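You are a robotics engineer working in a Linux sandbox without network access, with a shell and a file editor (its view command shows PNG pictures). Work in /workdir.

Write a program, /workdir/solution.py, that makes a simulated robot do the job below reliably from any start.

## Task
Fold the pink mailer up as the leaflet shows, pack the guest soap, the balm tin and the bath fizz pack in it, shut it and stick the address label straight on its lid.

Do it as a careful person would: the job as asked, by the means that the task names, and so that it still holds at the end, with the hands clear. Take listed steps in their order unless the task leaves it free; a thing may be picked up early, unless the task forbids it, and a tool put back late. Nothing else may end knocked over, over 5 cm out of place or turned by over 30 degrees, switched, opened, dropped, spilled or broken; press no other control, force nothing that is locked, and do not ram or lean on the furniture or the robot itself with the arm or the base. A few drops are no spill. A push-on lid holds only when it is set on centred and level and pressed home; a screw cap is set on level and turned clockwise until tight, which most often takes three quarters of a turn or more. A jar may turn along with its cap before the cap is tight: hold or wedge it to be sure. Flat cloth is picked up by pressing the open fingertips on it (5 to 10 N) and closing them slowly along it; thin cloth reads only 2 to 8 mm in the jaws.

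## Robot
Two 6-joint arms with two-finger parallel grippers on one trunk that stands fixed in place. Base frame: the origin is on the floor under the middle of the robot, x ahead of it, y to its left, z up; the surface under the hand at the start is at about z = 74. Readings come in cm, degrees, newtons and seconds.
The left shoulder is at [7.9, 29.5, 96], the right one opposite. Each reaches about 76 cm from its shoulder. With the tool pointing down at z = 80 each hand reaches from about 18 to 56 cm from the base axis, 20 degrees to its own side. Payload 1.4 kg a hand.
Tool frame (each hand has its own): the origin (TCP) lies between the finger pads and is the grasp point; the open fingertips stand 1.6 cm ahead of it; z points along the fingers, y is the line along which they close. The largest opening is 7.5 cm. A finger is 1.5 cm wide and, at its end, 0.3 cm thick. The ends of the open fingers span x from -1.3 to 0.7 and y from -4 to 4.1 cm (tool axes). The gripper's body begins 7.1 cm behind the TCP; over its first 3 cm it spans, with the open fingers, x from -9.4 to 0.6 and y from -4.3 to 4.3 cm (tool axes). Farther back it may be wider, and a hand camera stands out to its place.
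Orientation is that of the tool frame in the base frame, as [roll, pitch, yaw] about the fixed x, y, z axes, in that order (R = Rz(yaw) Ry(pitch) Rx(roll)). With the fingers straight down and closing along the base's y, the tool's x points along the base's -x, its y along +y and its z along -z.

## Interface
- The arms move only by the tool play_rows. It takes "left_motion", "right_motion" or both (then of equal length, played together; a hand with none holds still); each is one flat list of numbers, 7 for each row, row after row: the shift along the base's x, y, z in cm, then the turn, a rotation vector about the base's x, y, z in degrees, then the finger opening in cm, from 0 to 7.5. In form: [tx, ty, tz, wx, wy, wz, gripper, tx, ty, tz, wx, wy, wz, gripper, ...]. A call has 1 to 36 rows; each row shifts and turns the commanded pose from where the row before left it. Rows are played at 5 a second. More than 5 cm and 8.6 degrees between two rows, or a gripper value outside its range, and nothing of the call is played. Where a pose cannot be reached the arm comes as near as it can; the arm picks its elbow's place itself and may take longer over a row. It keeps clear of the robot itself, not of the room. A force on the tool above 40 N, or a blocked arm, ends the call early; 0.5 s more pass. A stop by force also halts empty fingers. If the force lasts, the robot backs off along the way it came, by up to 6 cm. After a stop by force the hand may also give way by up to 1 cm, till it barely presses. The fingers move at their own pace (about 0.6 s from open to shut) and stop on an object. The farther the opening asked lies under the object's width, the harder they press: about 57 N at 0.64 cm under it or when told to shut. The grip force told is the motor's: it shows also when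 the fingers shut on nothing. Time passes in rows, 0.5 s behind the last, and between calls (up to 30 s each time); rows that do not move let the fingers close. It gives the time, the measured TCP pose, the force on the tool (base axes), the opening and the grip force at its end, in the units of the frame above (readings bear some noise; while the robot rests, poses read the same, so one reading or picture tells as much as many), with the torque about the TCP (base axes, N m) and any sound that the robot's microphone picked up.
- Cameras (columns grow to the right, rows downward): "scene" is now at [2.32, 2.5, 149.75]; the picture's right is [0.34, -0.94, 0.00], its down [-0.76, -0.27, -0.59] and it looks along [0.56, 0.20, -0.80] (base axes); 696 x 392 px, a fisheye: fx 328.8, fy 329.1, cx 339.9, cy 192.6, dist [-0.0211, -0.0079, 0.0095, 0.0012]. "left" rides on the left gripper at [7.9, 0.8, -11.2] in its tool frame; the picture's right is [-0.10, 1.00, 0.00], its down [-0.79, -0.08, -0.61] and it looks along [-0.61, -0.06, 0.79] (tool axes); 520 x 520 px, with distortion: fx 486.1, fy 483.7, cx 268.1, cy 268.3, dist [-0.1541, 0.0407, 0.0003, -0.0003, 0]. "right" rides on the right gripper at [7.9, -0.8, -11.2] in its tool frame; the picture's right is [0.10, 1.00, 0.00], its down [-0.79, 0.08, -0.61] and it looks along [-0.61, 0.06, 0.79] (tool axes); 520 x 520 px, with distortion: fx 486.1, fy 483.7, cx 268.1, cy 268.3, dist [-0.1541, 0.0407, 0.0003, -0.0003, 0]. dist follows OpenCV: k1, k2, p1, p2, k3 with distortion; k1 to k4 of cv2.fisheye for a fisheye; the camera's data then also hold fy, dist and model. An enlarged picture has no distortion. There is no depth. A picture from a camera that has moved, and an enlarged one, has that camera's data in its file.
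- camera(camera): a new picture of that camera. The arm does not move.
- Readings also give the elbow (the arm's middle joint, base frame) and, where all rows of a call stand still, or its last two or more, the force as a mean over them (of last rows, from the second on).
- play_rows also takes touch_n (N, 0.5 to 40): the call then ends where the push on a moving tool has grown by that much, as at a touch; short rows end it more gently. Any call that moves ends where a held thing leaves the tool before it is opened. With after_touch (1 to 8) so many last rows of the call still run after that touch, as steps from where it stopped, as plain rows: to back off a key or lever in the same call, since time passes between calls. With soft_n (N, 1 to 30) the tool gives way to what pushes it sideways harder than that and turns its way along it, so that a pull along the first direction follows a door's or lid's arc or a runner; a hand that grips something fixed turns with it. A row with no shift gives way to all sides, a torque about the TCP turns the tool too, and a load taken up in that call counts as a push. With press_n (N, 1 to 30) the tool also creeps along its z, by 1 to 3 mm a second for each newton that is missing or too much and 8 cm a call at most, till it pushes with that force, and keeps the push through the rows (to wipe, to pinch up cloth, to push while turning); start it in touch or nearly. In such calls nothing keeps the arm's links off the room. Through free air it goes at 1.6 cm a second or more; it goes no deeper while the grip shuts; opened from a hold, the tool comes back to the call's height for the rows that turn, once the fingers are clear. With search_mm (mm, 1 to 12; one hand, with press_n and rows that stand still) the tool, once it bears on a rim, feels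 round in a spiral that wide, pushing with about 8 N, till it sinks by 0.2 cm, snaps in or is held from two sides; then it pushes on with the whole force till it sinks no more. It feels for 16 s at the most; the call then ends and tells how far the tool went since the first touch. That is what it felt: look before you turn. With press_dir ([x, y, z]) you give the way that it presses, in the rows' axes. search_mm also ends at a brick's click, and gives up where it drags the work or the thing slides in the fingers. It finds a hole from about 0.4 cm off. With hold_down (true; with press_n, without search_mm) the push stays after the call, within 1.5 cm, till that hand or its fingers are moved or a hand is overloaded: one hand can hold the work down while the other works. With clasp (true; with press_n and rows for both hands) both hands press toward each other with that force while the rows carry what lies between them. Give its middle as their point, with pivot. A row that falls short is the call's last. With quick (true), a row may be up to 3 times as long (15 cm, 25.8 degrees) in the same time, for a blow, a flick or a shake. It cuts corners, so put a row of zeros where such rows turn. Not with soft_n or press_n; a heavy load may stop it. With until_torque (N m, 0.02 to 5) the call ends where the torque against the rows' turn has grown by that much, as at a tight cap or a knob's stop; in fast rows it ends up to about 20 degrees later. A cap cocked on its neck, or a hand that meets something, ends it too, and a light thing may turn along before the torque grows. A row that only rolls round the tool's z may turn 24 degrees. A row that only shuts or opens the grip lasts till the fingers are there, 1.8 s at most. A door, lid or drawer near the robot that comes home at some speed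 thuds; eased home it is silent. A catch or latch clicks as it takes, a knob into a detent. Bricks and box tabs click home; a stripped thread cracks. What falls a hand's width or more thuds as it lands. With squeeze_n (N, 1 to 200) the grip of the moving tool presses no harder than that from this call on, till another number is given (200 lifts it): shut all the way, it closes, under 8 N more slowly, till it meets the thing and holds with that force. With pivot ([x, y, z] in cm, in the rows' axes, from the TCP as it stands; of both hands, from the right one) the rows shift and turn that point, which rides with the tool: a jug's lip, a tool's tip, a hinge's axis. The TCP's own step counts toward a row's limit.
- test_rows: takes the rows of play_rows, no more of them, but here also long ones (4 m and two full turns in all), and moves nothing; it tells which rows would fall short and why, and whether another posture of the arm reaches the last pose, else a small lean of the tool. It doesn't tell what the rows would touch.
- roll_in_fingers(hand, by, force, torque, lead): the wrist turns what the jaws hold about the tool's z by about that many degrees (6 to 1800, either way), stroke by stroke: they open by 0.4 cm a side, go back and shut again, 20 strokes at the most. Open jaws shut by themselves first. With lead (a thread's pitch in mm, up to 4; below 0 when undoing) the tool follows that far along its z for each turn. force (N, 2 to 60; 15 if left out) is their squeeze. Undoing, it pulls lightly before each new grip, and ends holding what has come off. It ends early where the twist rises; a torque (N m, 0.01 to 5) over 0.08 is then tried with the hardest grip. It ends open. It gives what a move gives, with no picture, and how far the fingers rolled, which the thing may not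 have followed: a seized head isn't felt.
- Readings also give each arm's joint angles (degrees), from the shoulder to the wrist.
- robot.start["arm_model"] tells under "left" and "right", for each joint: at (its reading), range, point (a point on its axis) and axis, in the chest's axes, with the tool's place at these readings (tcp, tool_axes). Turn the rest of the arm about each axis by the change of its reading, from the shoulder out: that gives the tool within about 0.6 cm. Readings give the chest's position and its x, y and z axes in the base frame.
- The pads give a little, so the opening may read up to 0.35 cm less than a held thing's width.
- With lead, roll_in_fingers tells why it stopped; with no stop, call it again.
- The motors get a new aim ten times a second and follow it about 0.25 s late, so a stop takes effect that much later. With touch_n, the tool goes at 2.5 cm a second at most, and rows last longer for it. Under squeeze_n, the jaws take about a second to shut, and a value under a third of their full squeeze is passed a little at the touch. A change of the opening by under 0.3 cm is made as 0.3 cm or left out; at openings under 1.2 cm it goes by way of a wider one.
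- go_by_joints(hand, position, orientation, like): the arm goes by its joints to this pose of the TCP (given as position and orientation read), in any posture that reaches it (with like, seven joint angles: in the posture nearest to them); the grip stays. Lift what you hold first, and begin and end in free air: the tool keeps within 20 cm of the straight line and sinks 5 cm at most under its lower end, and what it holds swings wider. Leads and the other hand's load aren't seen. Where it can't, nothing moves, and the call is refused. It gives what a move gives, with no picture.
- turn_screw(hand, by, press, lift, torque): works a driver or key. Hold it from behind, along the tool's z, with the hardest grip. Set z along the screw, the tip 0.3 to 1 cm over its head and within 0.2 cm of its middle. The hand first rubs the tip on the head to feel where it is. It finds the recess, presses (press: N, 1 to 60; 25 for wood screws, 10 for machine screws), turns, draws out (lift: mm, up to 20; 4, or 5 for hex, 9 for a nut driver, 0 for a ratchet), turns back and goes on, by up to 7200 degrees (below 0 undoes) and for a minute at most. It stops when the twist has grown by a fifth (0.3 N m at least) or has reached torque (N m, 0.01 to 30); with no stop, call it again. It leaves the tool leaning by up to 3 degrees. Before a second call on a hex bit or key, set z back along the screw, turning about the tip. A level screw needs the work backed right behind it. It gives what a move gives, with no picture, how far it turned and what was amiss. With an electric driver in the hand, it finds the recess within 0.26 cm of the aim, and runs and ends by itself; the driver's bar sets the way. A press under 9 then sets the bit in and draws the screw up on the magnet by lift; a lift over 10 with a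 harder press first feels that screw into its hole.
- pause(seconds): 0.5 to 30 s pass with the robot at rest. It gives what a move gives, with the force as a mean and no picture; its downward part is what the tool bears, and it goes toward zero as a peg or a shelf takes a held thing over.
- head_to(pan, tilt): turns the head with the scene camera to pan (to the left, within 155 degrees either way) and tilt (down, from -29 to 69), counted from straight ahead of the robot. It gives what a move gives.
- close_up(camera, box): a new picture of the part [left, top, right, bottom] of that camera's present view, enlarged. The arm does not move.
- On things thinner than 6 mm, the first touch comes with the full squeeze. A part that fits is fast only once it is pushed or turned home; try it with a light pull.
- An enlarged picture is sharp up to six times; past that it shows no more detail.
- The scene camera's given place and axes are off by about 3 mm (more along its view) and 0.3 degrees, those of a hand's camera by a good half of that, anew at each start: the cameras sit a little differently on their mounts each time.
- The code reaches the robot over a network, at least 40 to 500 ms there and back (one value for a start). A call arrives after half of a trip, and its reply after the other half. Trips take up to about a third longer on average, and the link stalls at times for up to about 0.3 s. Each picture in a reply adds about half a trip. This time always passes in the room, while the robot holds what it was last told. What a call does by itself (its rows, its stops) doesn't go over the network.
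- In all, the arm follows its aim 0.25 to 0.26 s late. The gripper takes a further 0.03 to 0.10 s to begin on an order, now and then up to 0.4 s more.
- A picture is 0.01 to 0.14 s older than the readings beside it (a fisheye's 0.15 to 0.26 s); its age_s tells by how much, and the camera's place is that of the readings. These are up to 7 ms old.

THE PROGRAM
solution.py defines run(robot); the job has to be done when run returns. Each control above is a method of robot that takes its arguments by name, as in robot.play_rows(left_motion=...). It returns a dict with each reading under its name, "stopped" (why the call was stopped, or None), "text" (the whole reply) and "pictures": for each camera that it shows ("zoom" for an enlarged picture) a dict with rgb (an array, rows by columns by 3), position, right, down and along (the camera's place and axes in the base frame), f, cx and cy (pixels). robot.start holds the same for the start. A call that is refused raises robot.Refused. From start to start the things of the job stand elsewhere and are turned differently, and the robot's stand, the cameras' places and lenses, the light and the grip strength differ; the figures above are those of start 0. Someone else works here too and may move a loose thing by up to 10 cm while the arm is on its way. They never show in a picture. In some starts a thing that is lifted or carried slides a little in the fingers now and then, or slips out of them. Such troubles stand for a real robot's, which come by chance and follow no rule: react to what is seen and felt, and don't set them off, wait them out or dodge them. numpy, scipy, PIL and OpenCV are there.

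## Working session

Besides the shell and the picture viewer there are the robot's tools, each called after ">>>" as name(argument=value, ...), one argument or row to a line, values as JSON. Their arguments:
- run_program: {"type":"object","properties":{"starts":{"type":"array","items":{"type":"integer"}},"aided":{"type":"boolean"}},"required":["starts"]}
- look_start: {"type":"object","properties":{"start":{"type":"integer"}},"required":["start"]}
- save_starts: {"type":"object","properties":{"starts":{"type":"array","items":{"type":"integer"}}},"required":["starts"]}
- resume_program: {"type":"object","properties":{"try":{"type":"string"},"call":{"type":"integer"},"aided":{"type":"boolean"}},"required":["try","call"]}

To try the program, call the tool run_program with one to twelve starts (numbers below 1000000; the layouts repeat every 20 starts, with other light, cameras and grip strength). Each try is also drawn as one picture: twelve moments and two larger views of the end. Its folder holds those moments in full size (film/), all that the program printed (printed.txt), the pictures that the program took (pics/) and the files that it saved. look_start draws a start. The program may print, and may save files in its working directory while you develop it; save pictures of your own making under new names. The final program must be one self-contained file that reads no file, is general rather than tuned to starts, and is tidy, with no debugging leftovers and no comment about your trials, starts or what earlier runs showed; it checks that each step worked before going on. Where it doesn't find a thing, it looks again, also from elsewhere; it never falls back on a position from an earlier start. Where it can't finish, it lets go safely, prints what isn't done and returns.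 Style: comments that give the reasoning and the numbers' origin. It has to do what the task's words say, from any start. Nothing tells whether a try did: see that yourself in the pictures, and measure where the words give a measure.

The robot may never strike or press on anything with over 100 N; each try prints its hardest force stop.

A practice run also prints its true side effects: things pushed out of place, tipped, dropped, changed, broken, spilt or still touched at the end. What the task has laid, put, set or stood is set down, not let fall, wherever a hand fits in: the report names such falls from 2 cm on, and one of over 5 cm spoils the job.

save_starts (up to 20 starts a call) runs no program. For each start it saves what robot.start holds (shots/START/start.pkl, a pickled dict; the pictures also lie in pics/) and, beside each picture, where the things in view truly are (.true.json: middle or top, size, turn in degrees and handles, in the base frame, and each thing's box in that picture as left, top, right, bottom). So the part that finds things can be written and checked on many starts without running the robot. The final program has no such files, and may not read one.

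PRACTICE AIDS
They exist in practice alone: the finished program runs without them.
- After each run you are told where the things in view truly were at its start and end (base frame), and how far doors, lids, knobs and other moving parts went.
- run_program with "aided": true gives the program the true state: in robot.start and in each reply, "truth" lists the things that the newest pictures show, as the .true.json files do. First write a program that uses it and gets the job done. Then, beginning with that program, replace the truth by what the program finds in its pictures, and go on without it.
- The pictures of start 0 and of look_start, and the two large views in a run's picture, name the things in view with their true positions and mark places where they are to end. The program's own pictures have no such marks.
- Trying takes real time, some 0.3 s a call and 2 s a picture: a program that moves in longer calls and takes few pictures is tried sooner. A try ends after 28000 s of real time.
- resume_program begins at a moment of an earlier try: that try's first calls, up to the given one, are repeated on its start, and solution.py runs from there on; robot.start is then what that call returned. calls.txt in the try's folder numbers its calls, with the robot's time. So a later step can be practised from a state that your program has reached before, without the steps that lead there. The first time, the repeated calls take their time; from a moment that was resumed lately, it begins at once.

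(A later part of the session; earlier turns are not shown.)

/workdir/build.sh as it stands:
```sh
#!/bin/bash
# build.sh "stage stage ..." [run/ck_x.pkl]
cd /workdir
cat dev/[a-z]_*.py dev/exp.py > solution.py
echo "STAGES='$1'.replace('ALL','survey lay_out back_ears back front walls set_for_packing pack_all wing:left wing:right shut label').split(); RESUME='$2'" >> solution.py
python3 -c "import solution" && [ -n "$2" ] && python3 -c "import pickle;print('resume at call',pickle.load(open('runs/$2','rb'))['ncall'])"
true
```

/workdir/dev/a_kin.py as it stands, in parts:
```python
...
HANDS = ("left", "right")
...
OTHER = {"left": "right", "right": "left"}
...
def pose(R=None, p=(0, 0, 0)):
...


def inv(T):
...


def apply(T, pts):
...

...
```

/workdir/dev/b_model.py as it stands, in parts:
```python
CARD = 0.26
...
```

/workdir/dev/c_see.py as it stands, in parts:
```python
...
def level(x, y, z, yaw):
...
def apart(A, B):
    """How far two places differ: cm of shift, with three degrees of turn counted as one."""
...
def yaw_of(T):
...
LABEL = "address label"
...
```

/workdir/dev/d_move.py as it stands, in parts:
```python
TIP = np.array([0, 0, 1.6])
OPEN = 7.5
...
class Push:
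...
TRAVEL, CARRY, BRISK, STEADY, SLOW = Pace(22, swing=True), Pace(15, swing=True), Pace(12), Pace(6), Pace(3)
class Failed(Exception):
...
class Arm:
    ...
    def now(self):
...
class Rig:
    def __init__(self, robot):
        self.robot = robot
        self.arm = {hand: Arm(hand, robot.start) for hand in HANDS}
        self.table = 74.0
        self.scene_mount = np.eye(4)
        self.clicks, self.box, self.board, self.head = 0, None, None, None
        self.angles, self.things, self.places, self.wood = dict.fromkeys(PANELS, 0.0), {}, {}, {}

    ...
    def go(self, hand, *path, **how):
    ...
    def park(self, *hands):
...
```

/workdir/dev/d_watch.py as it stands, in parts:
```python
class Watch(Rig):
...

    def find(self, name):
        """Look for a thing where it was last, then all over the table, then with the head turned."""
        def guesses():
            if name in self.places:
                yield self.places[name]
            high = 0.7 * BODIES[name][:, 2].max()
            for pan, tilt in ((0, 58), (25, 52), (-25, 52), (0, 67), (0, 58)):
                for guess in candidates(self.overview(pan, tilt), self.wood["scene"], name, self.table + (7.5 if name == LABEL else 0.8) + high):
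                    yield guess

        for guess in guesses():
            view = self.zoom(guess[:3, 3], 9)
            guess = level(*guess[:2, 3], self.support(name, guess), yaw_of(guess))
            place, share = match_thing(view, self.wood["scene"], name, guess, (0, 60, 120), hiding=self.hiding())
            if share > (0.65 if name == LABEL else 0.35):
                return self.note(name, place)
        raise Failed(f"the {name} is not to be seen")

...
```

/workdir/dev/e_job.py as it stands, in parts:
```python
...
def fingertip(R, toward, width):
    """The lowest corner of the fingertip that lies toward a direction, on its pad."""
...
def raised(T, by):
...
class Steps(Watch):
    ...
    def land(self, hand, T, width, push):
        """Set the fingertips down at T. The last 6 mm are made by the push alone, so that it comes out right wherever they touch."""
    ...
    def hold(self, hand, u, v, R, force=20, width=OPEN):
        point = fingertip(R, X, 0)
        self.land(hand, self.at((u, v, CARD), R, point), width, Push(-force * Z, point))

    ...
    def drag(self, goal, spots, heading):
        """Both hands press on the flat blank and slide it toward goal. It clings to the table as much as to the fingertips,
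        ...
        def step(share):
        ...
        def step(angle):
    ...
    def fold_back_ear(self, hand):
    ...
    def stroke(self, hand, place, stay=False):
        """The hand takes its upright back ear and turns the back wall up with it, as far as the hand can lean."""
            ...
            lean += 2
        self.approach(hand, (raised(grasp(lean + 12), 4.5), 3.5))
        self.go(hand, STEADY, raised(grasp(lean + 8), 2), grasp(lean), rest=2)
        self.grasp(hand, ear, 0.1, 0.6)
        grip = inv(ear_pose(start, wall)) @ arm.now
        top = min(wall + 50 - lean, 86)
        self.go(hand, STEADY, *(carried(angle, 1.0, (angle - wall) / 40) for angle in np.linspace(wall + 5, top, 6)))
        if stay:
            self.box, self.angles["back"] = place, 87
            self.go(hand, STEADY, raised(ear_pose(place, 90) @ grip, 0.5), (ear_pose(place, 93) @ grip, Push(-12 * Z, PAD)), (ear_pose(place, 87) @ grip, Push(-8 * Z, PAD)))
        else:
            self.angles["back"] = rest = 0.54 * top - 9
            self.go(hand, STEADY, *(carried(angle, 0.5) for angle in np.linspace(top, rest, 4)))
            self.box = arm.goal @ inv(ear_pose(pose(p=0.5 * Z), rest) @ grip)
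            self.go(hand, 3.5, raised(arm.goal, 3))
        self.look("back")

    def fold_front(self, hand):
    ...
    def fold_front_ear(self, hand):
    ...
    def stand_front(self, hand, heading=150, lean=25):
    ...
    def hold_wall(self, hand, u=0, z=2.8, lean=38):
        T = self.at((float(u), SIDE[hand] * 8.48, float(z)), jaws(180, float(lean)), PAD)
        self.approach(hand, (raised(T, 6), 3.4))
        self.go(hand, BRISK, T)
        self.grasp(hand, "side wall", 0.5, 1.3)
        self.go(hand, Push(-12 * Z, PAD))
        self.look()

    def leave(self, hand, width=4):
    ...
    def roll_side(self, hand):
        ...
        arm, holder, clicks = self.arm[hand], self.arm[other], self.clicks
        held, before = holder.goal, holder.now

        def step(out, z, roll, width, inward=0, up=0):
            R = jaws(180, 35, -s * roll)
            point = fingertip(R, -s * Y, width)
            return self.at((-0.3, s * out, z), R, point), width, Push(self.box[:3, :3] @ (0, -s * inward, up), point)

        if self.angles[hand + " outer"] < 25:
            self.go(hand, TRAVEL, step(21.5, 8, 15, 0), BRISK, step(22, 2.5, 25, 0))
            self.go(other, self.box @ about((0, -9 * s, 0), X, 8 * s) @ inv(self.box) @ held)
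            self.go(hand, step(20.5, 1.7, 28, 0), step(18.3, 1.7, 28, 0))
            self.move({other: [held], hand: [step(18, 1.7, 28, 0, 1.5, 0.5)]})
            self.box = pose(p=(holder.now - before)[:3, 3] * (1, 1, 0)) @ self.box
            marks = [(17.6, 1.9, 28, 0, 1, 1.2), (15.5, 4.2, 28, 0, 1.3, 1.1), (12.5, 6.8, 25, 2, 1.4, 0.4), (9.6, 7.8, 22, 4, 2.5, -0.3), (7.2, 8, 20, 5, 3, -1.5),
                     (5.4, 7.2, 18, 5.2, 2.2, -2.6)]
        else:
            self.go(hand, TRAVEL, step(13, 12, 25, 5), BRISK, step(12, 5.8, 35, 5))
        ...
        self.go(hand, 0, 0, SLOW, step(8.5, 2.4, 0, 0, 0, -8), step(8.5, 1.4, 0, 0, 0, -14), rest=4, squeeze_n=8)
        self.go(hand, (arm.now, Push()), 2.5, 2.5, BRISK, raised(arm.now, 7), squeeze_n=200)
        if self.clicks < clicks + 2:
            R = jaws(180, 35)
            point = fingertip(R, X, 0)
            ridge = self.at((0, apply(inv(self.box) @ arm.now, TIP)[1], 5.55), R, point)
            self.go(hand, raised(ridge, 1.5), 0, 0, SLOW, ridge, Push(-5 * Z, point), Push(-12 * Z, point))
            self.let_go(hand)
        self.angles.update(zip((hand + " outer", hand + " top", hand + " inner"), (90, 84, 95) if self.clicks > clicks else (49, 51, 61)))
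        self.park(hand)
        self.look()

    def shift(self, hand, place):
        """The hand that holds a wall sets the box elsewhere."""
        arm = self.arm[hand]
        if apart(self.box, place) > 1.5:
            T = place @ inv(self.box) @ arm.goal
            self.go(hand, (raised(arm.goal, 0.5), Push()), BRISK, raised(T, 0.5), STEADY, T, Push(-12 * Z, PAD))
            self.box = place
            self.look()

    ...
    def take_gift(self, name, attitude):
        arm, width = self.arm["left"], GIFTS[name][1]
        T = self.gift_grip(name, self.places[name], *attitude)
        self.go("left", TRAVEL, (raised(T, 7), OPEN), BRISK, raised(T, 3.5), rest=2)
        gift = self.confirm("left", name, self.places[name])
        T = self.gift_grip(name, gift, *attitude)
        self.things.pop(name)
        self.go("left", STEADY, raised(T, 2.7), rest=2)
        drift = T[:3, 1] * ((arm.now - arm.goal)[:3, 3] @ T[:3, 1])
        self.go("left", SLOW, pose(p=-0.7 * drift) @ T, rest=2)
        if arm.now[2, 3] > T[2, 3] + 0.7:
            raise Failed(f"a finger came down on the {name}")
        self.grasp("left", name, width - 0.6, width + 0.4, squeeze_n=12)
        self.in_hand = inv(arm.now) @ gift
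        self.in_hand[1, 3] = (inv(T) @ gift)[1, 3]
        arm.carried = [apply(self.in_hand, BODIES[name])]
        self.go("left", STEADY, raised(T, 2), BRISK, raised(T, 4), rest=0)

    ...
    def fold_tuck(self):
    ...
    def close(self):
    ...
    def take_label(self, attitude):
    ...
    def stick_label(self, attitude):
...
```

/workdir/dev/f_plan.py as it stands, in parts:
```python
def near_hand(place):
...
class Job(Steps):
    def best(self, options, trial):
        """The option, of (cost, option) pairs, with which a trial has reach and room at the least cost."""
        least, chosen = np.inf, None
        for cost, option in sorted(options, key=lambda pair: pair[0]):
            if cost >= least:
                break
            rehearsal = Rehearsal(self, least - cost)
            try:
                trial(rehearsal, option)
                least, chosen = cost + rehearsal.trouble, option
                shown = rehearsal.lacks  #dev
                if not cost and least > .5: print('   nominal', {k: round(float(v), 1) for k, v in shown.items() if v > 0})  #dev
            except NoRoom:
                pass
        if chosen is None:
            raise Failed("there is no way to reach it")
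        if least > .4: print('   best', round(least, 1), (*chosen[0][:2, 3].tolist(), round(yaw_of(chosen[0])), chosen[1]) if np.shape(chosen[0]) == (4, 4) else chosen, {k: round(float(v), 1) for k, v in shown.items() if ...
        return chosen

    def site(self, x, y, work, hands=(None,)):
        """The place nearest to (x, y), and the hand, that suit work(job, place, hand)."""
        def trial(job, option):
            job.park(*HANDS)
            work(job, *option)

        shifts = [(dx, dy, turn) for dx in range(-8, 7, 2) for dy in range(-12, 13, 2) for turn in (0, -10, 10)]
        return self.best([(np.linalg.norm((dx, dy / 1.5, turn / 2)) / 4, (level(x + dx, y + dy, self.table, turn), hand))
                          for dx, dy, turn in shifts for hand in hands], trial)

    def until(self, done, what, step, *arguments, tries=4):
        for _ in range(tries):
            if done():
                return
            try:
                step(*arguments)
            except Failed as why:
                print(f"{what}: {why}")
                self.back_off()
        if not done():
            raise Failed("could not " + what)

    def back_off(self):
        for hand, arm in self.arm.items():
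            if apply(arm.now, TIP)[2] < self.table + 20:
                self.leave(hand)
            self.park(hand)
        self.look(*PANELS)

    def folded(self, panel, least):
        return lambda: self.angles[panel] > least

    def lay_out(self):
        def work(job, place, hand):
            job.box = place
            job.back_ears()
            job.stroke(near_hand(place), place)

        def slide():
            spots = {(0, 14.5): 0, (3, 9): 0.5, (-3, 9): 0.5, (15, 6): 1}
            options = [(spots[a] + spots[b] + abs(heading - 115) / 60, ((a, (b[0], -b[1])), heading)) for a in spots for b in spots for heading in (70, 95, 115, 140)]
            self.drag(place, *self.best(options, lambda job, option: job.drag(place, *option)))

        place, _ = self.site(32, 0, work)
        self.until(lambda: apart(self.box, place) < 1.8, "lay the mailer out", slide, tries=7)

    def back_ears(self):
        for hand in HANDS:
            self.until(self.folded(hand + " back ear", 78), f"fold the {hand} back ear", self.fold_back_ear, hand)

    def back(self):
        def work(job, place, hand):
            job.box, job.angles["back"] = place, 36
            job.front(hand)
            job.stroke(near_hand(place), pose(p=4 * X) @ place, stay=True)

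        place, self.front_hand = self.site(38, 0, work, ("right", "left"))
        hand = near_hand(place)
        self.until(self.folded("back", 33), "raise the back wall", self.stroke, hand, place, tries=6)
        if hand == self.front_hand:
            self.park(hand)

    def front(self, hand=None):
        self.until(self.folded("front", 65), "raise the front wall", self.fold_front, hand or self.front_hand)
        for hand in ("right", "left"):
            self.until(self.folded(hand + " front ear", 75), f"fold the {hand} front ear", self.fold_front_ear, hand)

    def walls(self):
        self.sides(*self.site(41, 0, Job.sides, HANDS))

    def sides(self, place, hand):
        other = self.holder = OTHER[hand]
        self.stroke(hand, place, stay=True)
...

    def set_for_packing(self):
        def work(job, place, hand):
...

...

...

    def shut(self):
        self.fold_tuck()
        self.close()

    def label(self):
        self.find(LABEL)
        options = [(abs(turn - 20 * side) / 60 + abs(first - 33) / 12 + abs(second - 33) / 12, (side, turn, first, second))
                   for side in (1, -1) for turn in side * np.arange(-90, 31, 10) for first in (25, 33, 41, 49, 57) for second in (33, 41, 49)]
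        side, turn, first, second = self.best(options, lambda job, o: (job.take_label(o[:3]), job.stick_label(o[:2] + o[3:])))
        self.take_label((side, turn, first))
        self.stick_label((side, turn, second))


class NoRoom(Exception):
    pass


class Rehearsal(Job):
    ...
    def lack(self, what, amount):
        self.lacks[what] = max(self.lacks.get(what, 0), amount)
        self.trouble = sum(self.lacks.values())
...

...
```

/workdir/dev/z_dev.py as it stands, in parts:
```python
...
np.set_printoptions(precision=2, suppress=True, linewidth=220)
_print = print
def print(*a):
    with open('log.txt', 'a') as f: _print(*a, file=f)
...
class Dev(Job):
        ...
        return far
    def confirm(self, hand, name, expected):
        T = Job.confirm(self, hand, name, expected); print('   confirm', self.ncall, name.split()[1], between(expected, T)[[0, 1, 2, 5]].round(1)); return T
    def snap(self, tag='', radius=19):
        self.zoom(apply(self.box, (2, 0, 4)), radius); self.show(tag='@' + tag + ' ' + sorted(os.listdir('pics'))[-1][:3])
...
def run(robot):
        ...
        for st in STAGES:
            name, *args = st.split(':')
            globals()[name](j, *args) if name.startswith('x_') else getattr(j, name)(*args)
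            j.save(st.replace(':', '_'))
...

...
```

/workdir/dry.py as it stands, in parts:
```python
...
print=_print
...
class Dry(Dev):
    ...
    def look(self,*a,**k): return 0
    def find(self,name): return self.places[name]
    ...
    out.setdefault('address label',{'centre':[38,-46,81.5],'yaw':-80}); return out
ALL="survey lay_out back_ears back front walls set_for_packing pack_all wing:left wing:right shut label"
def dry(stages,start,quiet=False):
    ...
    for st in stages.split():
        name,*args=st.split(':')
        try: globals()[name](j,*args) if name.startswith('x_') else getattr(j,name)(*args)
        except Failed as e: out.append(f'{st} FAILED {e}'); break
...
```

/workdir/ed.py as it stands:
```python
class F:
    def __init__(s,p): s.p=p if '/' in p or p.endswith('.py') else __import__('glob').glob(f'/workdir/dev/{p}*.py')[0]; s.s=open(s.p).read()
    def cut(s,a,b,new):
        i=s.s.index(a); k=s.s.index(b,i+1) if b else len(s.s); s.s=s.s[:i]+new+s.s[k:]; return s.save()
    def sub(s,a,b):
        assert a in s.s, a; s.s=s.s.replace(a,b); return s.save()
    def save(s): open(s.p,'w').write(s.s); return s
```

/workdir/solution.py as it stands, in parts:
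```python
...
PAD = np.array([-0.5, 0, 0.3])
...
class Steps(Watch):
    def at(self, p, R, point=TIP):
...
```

```bash
cd /workdir; python3 - <<'E'
from ed import F
f=F('f_')
f.cut('    def site(','    def folded','''    def site(self, x, y, work, hands=(None,)):
        """The place nearest to (x, y), and the hand, that suit work(job, place, hand). The present place is preferred."""
        def trial(job, option):
            job.park(*HANDS)
            work(job, *option)

        def cost(place):
            far = np.linalg.norm((place[0, 3] - x, (place[1, 3] - y) / 1.5, yaw_of(place) / 2)) / 4
            return far * far / 2 if place is self.box else far + 0.5

        places = [level(x + dx, y + dy, self.table, turn) for dx in range(-8, 7, 2) for dy in range(-12, 13, 2) for turn in (0, -10, 10)]
        return self.best([(cost(place), (place, hand)) for place in places + [self.box] for hand in hands], trial)

    def until(self, done, what, step, *arguments, tries=4):
        for _ in range(tries):
            if done():
                return
            try:
                step(*arguments)
            except Failed as why:
                print(f"{what}: {why}")
                self.back_off()
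        if not done():
            raise Failed("could not " + what)

    def back_off(self):
        """Put back what is carried and take both hands away, the one that holds the mailer down last."""
        left = self.arm["left"]
        if len(left.carried) and left.width > 1:
            self.go("left", STEADY, raised(left.now, max(0, self.table + 9 - left.now[2, 3])), CARRY, raised(self.taken, 5), SLOW, self.taken)
        left.carried = ()
        for hand in sorted(HANDS, key=lambda hand: hand == self.holder):
            if apply(self.arm[hand].now, TIP)[2] < self.table + 20:
                self.leave(hand, OPEN if self.arm[hand].width > 0.1 else 0)
            self.park(hand)
        self.holder = None
        self.look(*(name for name, angle in self.angles.items() if angle > 10 or name in ("front", "left back ear", "right back ear")))

''')
f.cut('    def lay_out(','    def set_for_packing','''    def lay_out(self):
        def work(job, place, hand):
            job.box = place
            for hand in HANDS:
                job.fold_back_ear(hand)
            job.stroke(near_hand(place), place)

        def slide():
            spots = {(0, 14.5): 0, (3, 9): 0.5, (-3, 9): 0.5, (15, 6): 1}
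            options = [(spots[a] + spots[b] + abs(heading - 115) / 60, ((a, (b[0], -b[1])), heading)) for a in spots for b in spots for heading in (70, 95, 115, 140)]
            self.drag(place, *self.best(options, lambda job, option: job.drag(place, *option)))

        place, _ = self.site(32, 0, work)
        self.until(lambda: apart(self.box, place) < 1.8, "lay the mailer out", slide, tries=7)

    def back_ear(self, hand):
        self.lay_out()
        self.fold_back_ear(hand)

    def back_ears(self):
        for hand in HANDS:
            self.until(self.folded(hand + " back ear", 78), f"fold the {hand} back ear", self.back_ear, hand)

    def carry_for(self, work, hands):
        """Carry the mailer by a back ear to where work(job, hand) has room, which also raises the back wall. Gives that hand."""
        def there(job, place, hand):
            job.box, job.angles["back"] = place, 36
            work(job, hand)
            job.stroke(near_hand(place), pose(p=4 * X) @ place, stay=True)

        for _ in range(4):
            place, hand = self.site(38, 0, there, hands)
            if apart(self.box, place) < 1.5 and self.angles["back"] > 29:
                self.park(hand)
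                return hand
            self.stroke(near_hand(place), place)
        raise Failed("the back wall does not rise")

    def front_wall(self):
        def work(job, hand):
            job.fold_front(hand)
            for hand in HANDS:
                job.fold_front_ear(hand)

        self.fold_front(self.carry_for(work, ("right", "left")))

    def front_ear(self, hand):
        self.fold_front_ear(self.carry_for(Job.fold_front_ear, (hand,)))

    def front(self):
        self.until(self.folded("front", 70), "raise the front wall", self.front_wall)
        for hand in ("right", "left"):
            self.until(self.folded(hand + " front ear", 75), f"fold the {hand} front ear", self.front_ear, hand)

    def walls(self):
        self.until(lambda: len(self.rolled) == 2, "roll the side walls", self.sides, tries=5)

    def sides(self):
        def work(job, place, holder):
            if job.rolled:
                job.hold_wall(holder)
            else:
                job.stroke(holder, place, stay=True)
            job.shift(holder, place)
            hand = OTHER[holder]
            attitudes = [((150 - heading) / 60 + (25 - lean) / 30, (heading, lean)) for heading in (150, 125, 100) for lean in (25, 15)]
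            job.stand_front(hand, *(self.best(attitudes, lambda job, o: job.stand_front(hand, *o)) if job is self else ()))
            job.roll_side(hand)
            if holder not in job.rolled:
                job.hold_wall(hand)
                job.leave(holder)
                job.roll_side(holder)

        work(self, *self.site(41, 0, work, self.rolled or HANDS))

''')
f.cut('    def shut(','class NoRoom','''    def shut(self):
        self.fold_tuck()
        self.close()

    def label(self):
        self.find(LABEL)
        options = [(abs(turn - 20 * side) / 60 + abs(first - 33) / 12 + abs(second - 33) / 12, (side, turn, first, second))
                   for side in (1, -1) for turn in side * np.arange(-90, 31, 10) for first in (25, 33, 41, 49, 57) for second in (33, 41, 49)]
        side, turn, first, second = self.best(options, lambda job, o: (job.take_label(o[:3]), job.stick_label(o[:2] + o[3:])))
        self.take_label((side, turn, first))
        self.stick_label((side, turn, second))


''')
f.sub('''    def confirm(self, hand, name, expected):
        return expected
''','''    def find(self, name):
        return self.places[name]

    def confirm(self, camera, name, expected):
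        return expected
''')
f.sub("if least > .4:","if least > .9:")
e=F('e_')
e.cut('''        self.angles.update(zip((hand + " outer"''','    def shift','''        if self.clicks == clicks:
            raise Failed("the tabs did not click")
        self.angles.update(zip(panels, (90, 84, 95)))
        self.rolled += (hand,)
        self.park(hand)
        self.look()

''')
e.sub('''        if self.angles[hand + " outer"] < 25:
''','''        panels = hand + " outer", hand + " top", hand + " inner"
        flat = self.angles[panels[0]] < 25
        self.angles.update(zip(panels, (49, 51, 61)))
        if flat:
''')
e.sub('''        point = fingertip(R, X, 0)
        self.land(hand, self.at((u, v, CARD)''','''        point, self.holder = fingertip(R, X, 0), hand
        self.land(hand, self.at((u, v, CARD)''')
e.sub('''            self.box, self.angles["back"] = place, 87
''','''            self.box, self.angles["back"], self.holder = place, 87, hand
''')
e.sub('''        self.go(hand, Push(-12 * Z, PAD))
        self.look()''','''        self.holder = hand
        self.go(hand, Push(-12 * Z, PAD))
        self.look()''')
F('d_move').sub('''        self.clicks, self.box, self.board, self.head = 0, None, None, None
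''','''        self.clicks, self.rolled = 0, ()
        self.box = self.board = self.head = self.holder = None
''')
e.sub('''        self.in_hand = inv(arm.now) @ gift
''','''        self.taken, self.in_hand = T, inv(arm.now) @ gift
''')
for p in ('dry.py','/workdir/build.sh'): F(p).sub('survey lay_out back_ears back front','survey back_ears front')
E
time python3 dry.py ALL 11 5
```

```text
   best 1.7 (48.0, 1.0, 0, None) {}
11 label t=587 cmd hands=0.4[3, 0]@228 card=-1.1[3, 1]@222 joint=5.7[5]@221
   best 1.3 (38.0, -4.0, 0, 'right') {'board': 0.2}
   best 1.3 (38.0, -4.0, 0, 'right') {'board': 0.2}
   best 1.0 (41.0, -2.0, 0, 'left') {'board': 0.2}
   best 1.1 (0, 6, 0) {}
   best 1.7 (48.0, 1.0, 0, None) {}
5 label t=644 cmd hands=0.4[3, 0]@243 card=-1.1[3, 1]@237 joint=5.7[5]@236
real	1m4.565s
user	1m4.671s
sys	0m0.080s
```

```bash
cd /workdir; sed -i 's/if not cost and least > .5:/if cost <= .5 and least > cost + .5:/' dev/f_plan.py; time python3 dry.py ALL 11
```

```text
   nominal {'trunk': 2.3}
   nominal {'trunk': 2.3}
   nominal {'trunk': 3.7}
   nominal {'mailer': 0.6}
   best 1.7 (48.0, 1.0, 0, None) {}
11 survey t=3 
   back_ears t=82 
   front t=221 hands=2.0[5, 4]@90 cmd trunk=2.3[6]@56 trunk=2.8[4]@56 card=-1.6[2, 14]@80
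   walls t=306 hands=0.6[11, 11]@135 cmd hands=1.3[11, 6]@99 cmd trunk=1.2[9]@99 trunk=1.9[9]@99 card=-3.0[2, 7]@138
   set_for_packing t=312 card=-0.3[2, 13]@141
   pack_all t=386 card=-0.6[9, 10]@152 stuff=0.6[0, 1]@164
   wing:left t=433 cmd trunk=1.1[9]@173 card=-1.3[3, 10]@184
   wing:right t=485 cmd trunk=1.1[9]@192 card=-2.8[6, 10]@193
   shut t=537 card=-0.5[2, 3]@214 joint=5.5[3]@215
   label t=587 cmd hands=0.4[3, 0]@228 card=-1.1[3, 1]@222 joint=5.7[5]@221
real	0m21.396s
user	0m21.497s
sys	0m0.076s
```

```bash
cd /workdir; python3 - <<'E'
from ed import F
f=F('f_')
f.sub("print('   nominal', {","print('   nominal', self.stage, round(cost, 1), {").sub("print('   best', round","print('   best', self.stage, round")
F('z_').sub("            name, *args = st.split(':')\n","            name, *args = st.split(':'); j.stage = st\n")
F('dry.py').sub("name,*args=st.split(':')\n","name,*args=st.split(':'); j.stage=st\n")
f.sub('''        self.lacks[what] = max(''','''        if amount > 0: what += ':' + next(f.name for f in __import__('traceback').extract_stack()[::-1][2:] if f.name not in ('go', 'approach', 'follow', 'land', 'let_go')) if DEBUG else ''  #dev
        self.lacks[what] = max(''')
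F('z_').sub("_print = print\n","_print = print; DEBUG = os.environ.get('DBG')\n")
E
DBG=1 python3 dry.py ALL 11 | head -8
```

```text
   nominal front 0.1 {'trunk:fold_front': 2.3}
   nominal front 0.1 {'trunk:fold_front': 2.3}
   nominal walls 0.3 {'trunk:stand_front': 3.7, 'trunk:roll_side': 0.4}
   nominal pack_all 0.3 {'mailer:take_gift': 0.6}
   best wing:right 1.7 (48.0, 1.0, 0, None) {}
11 survey t=3 
   back_ears t=82 
   front t=221 hands=2.0[5, 4]@90 cmd trunk=2.3[6]@56 trunk=2.8[4]@56 card=-1.6[2, 14]@80
```

```bash
cd /workdir; ./build.sh "calibrate x_v ALL"
```

```text
(no output)
```

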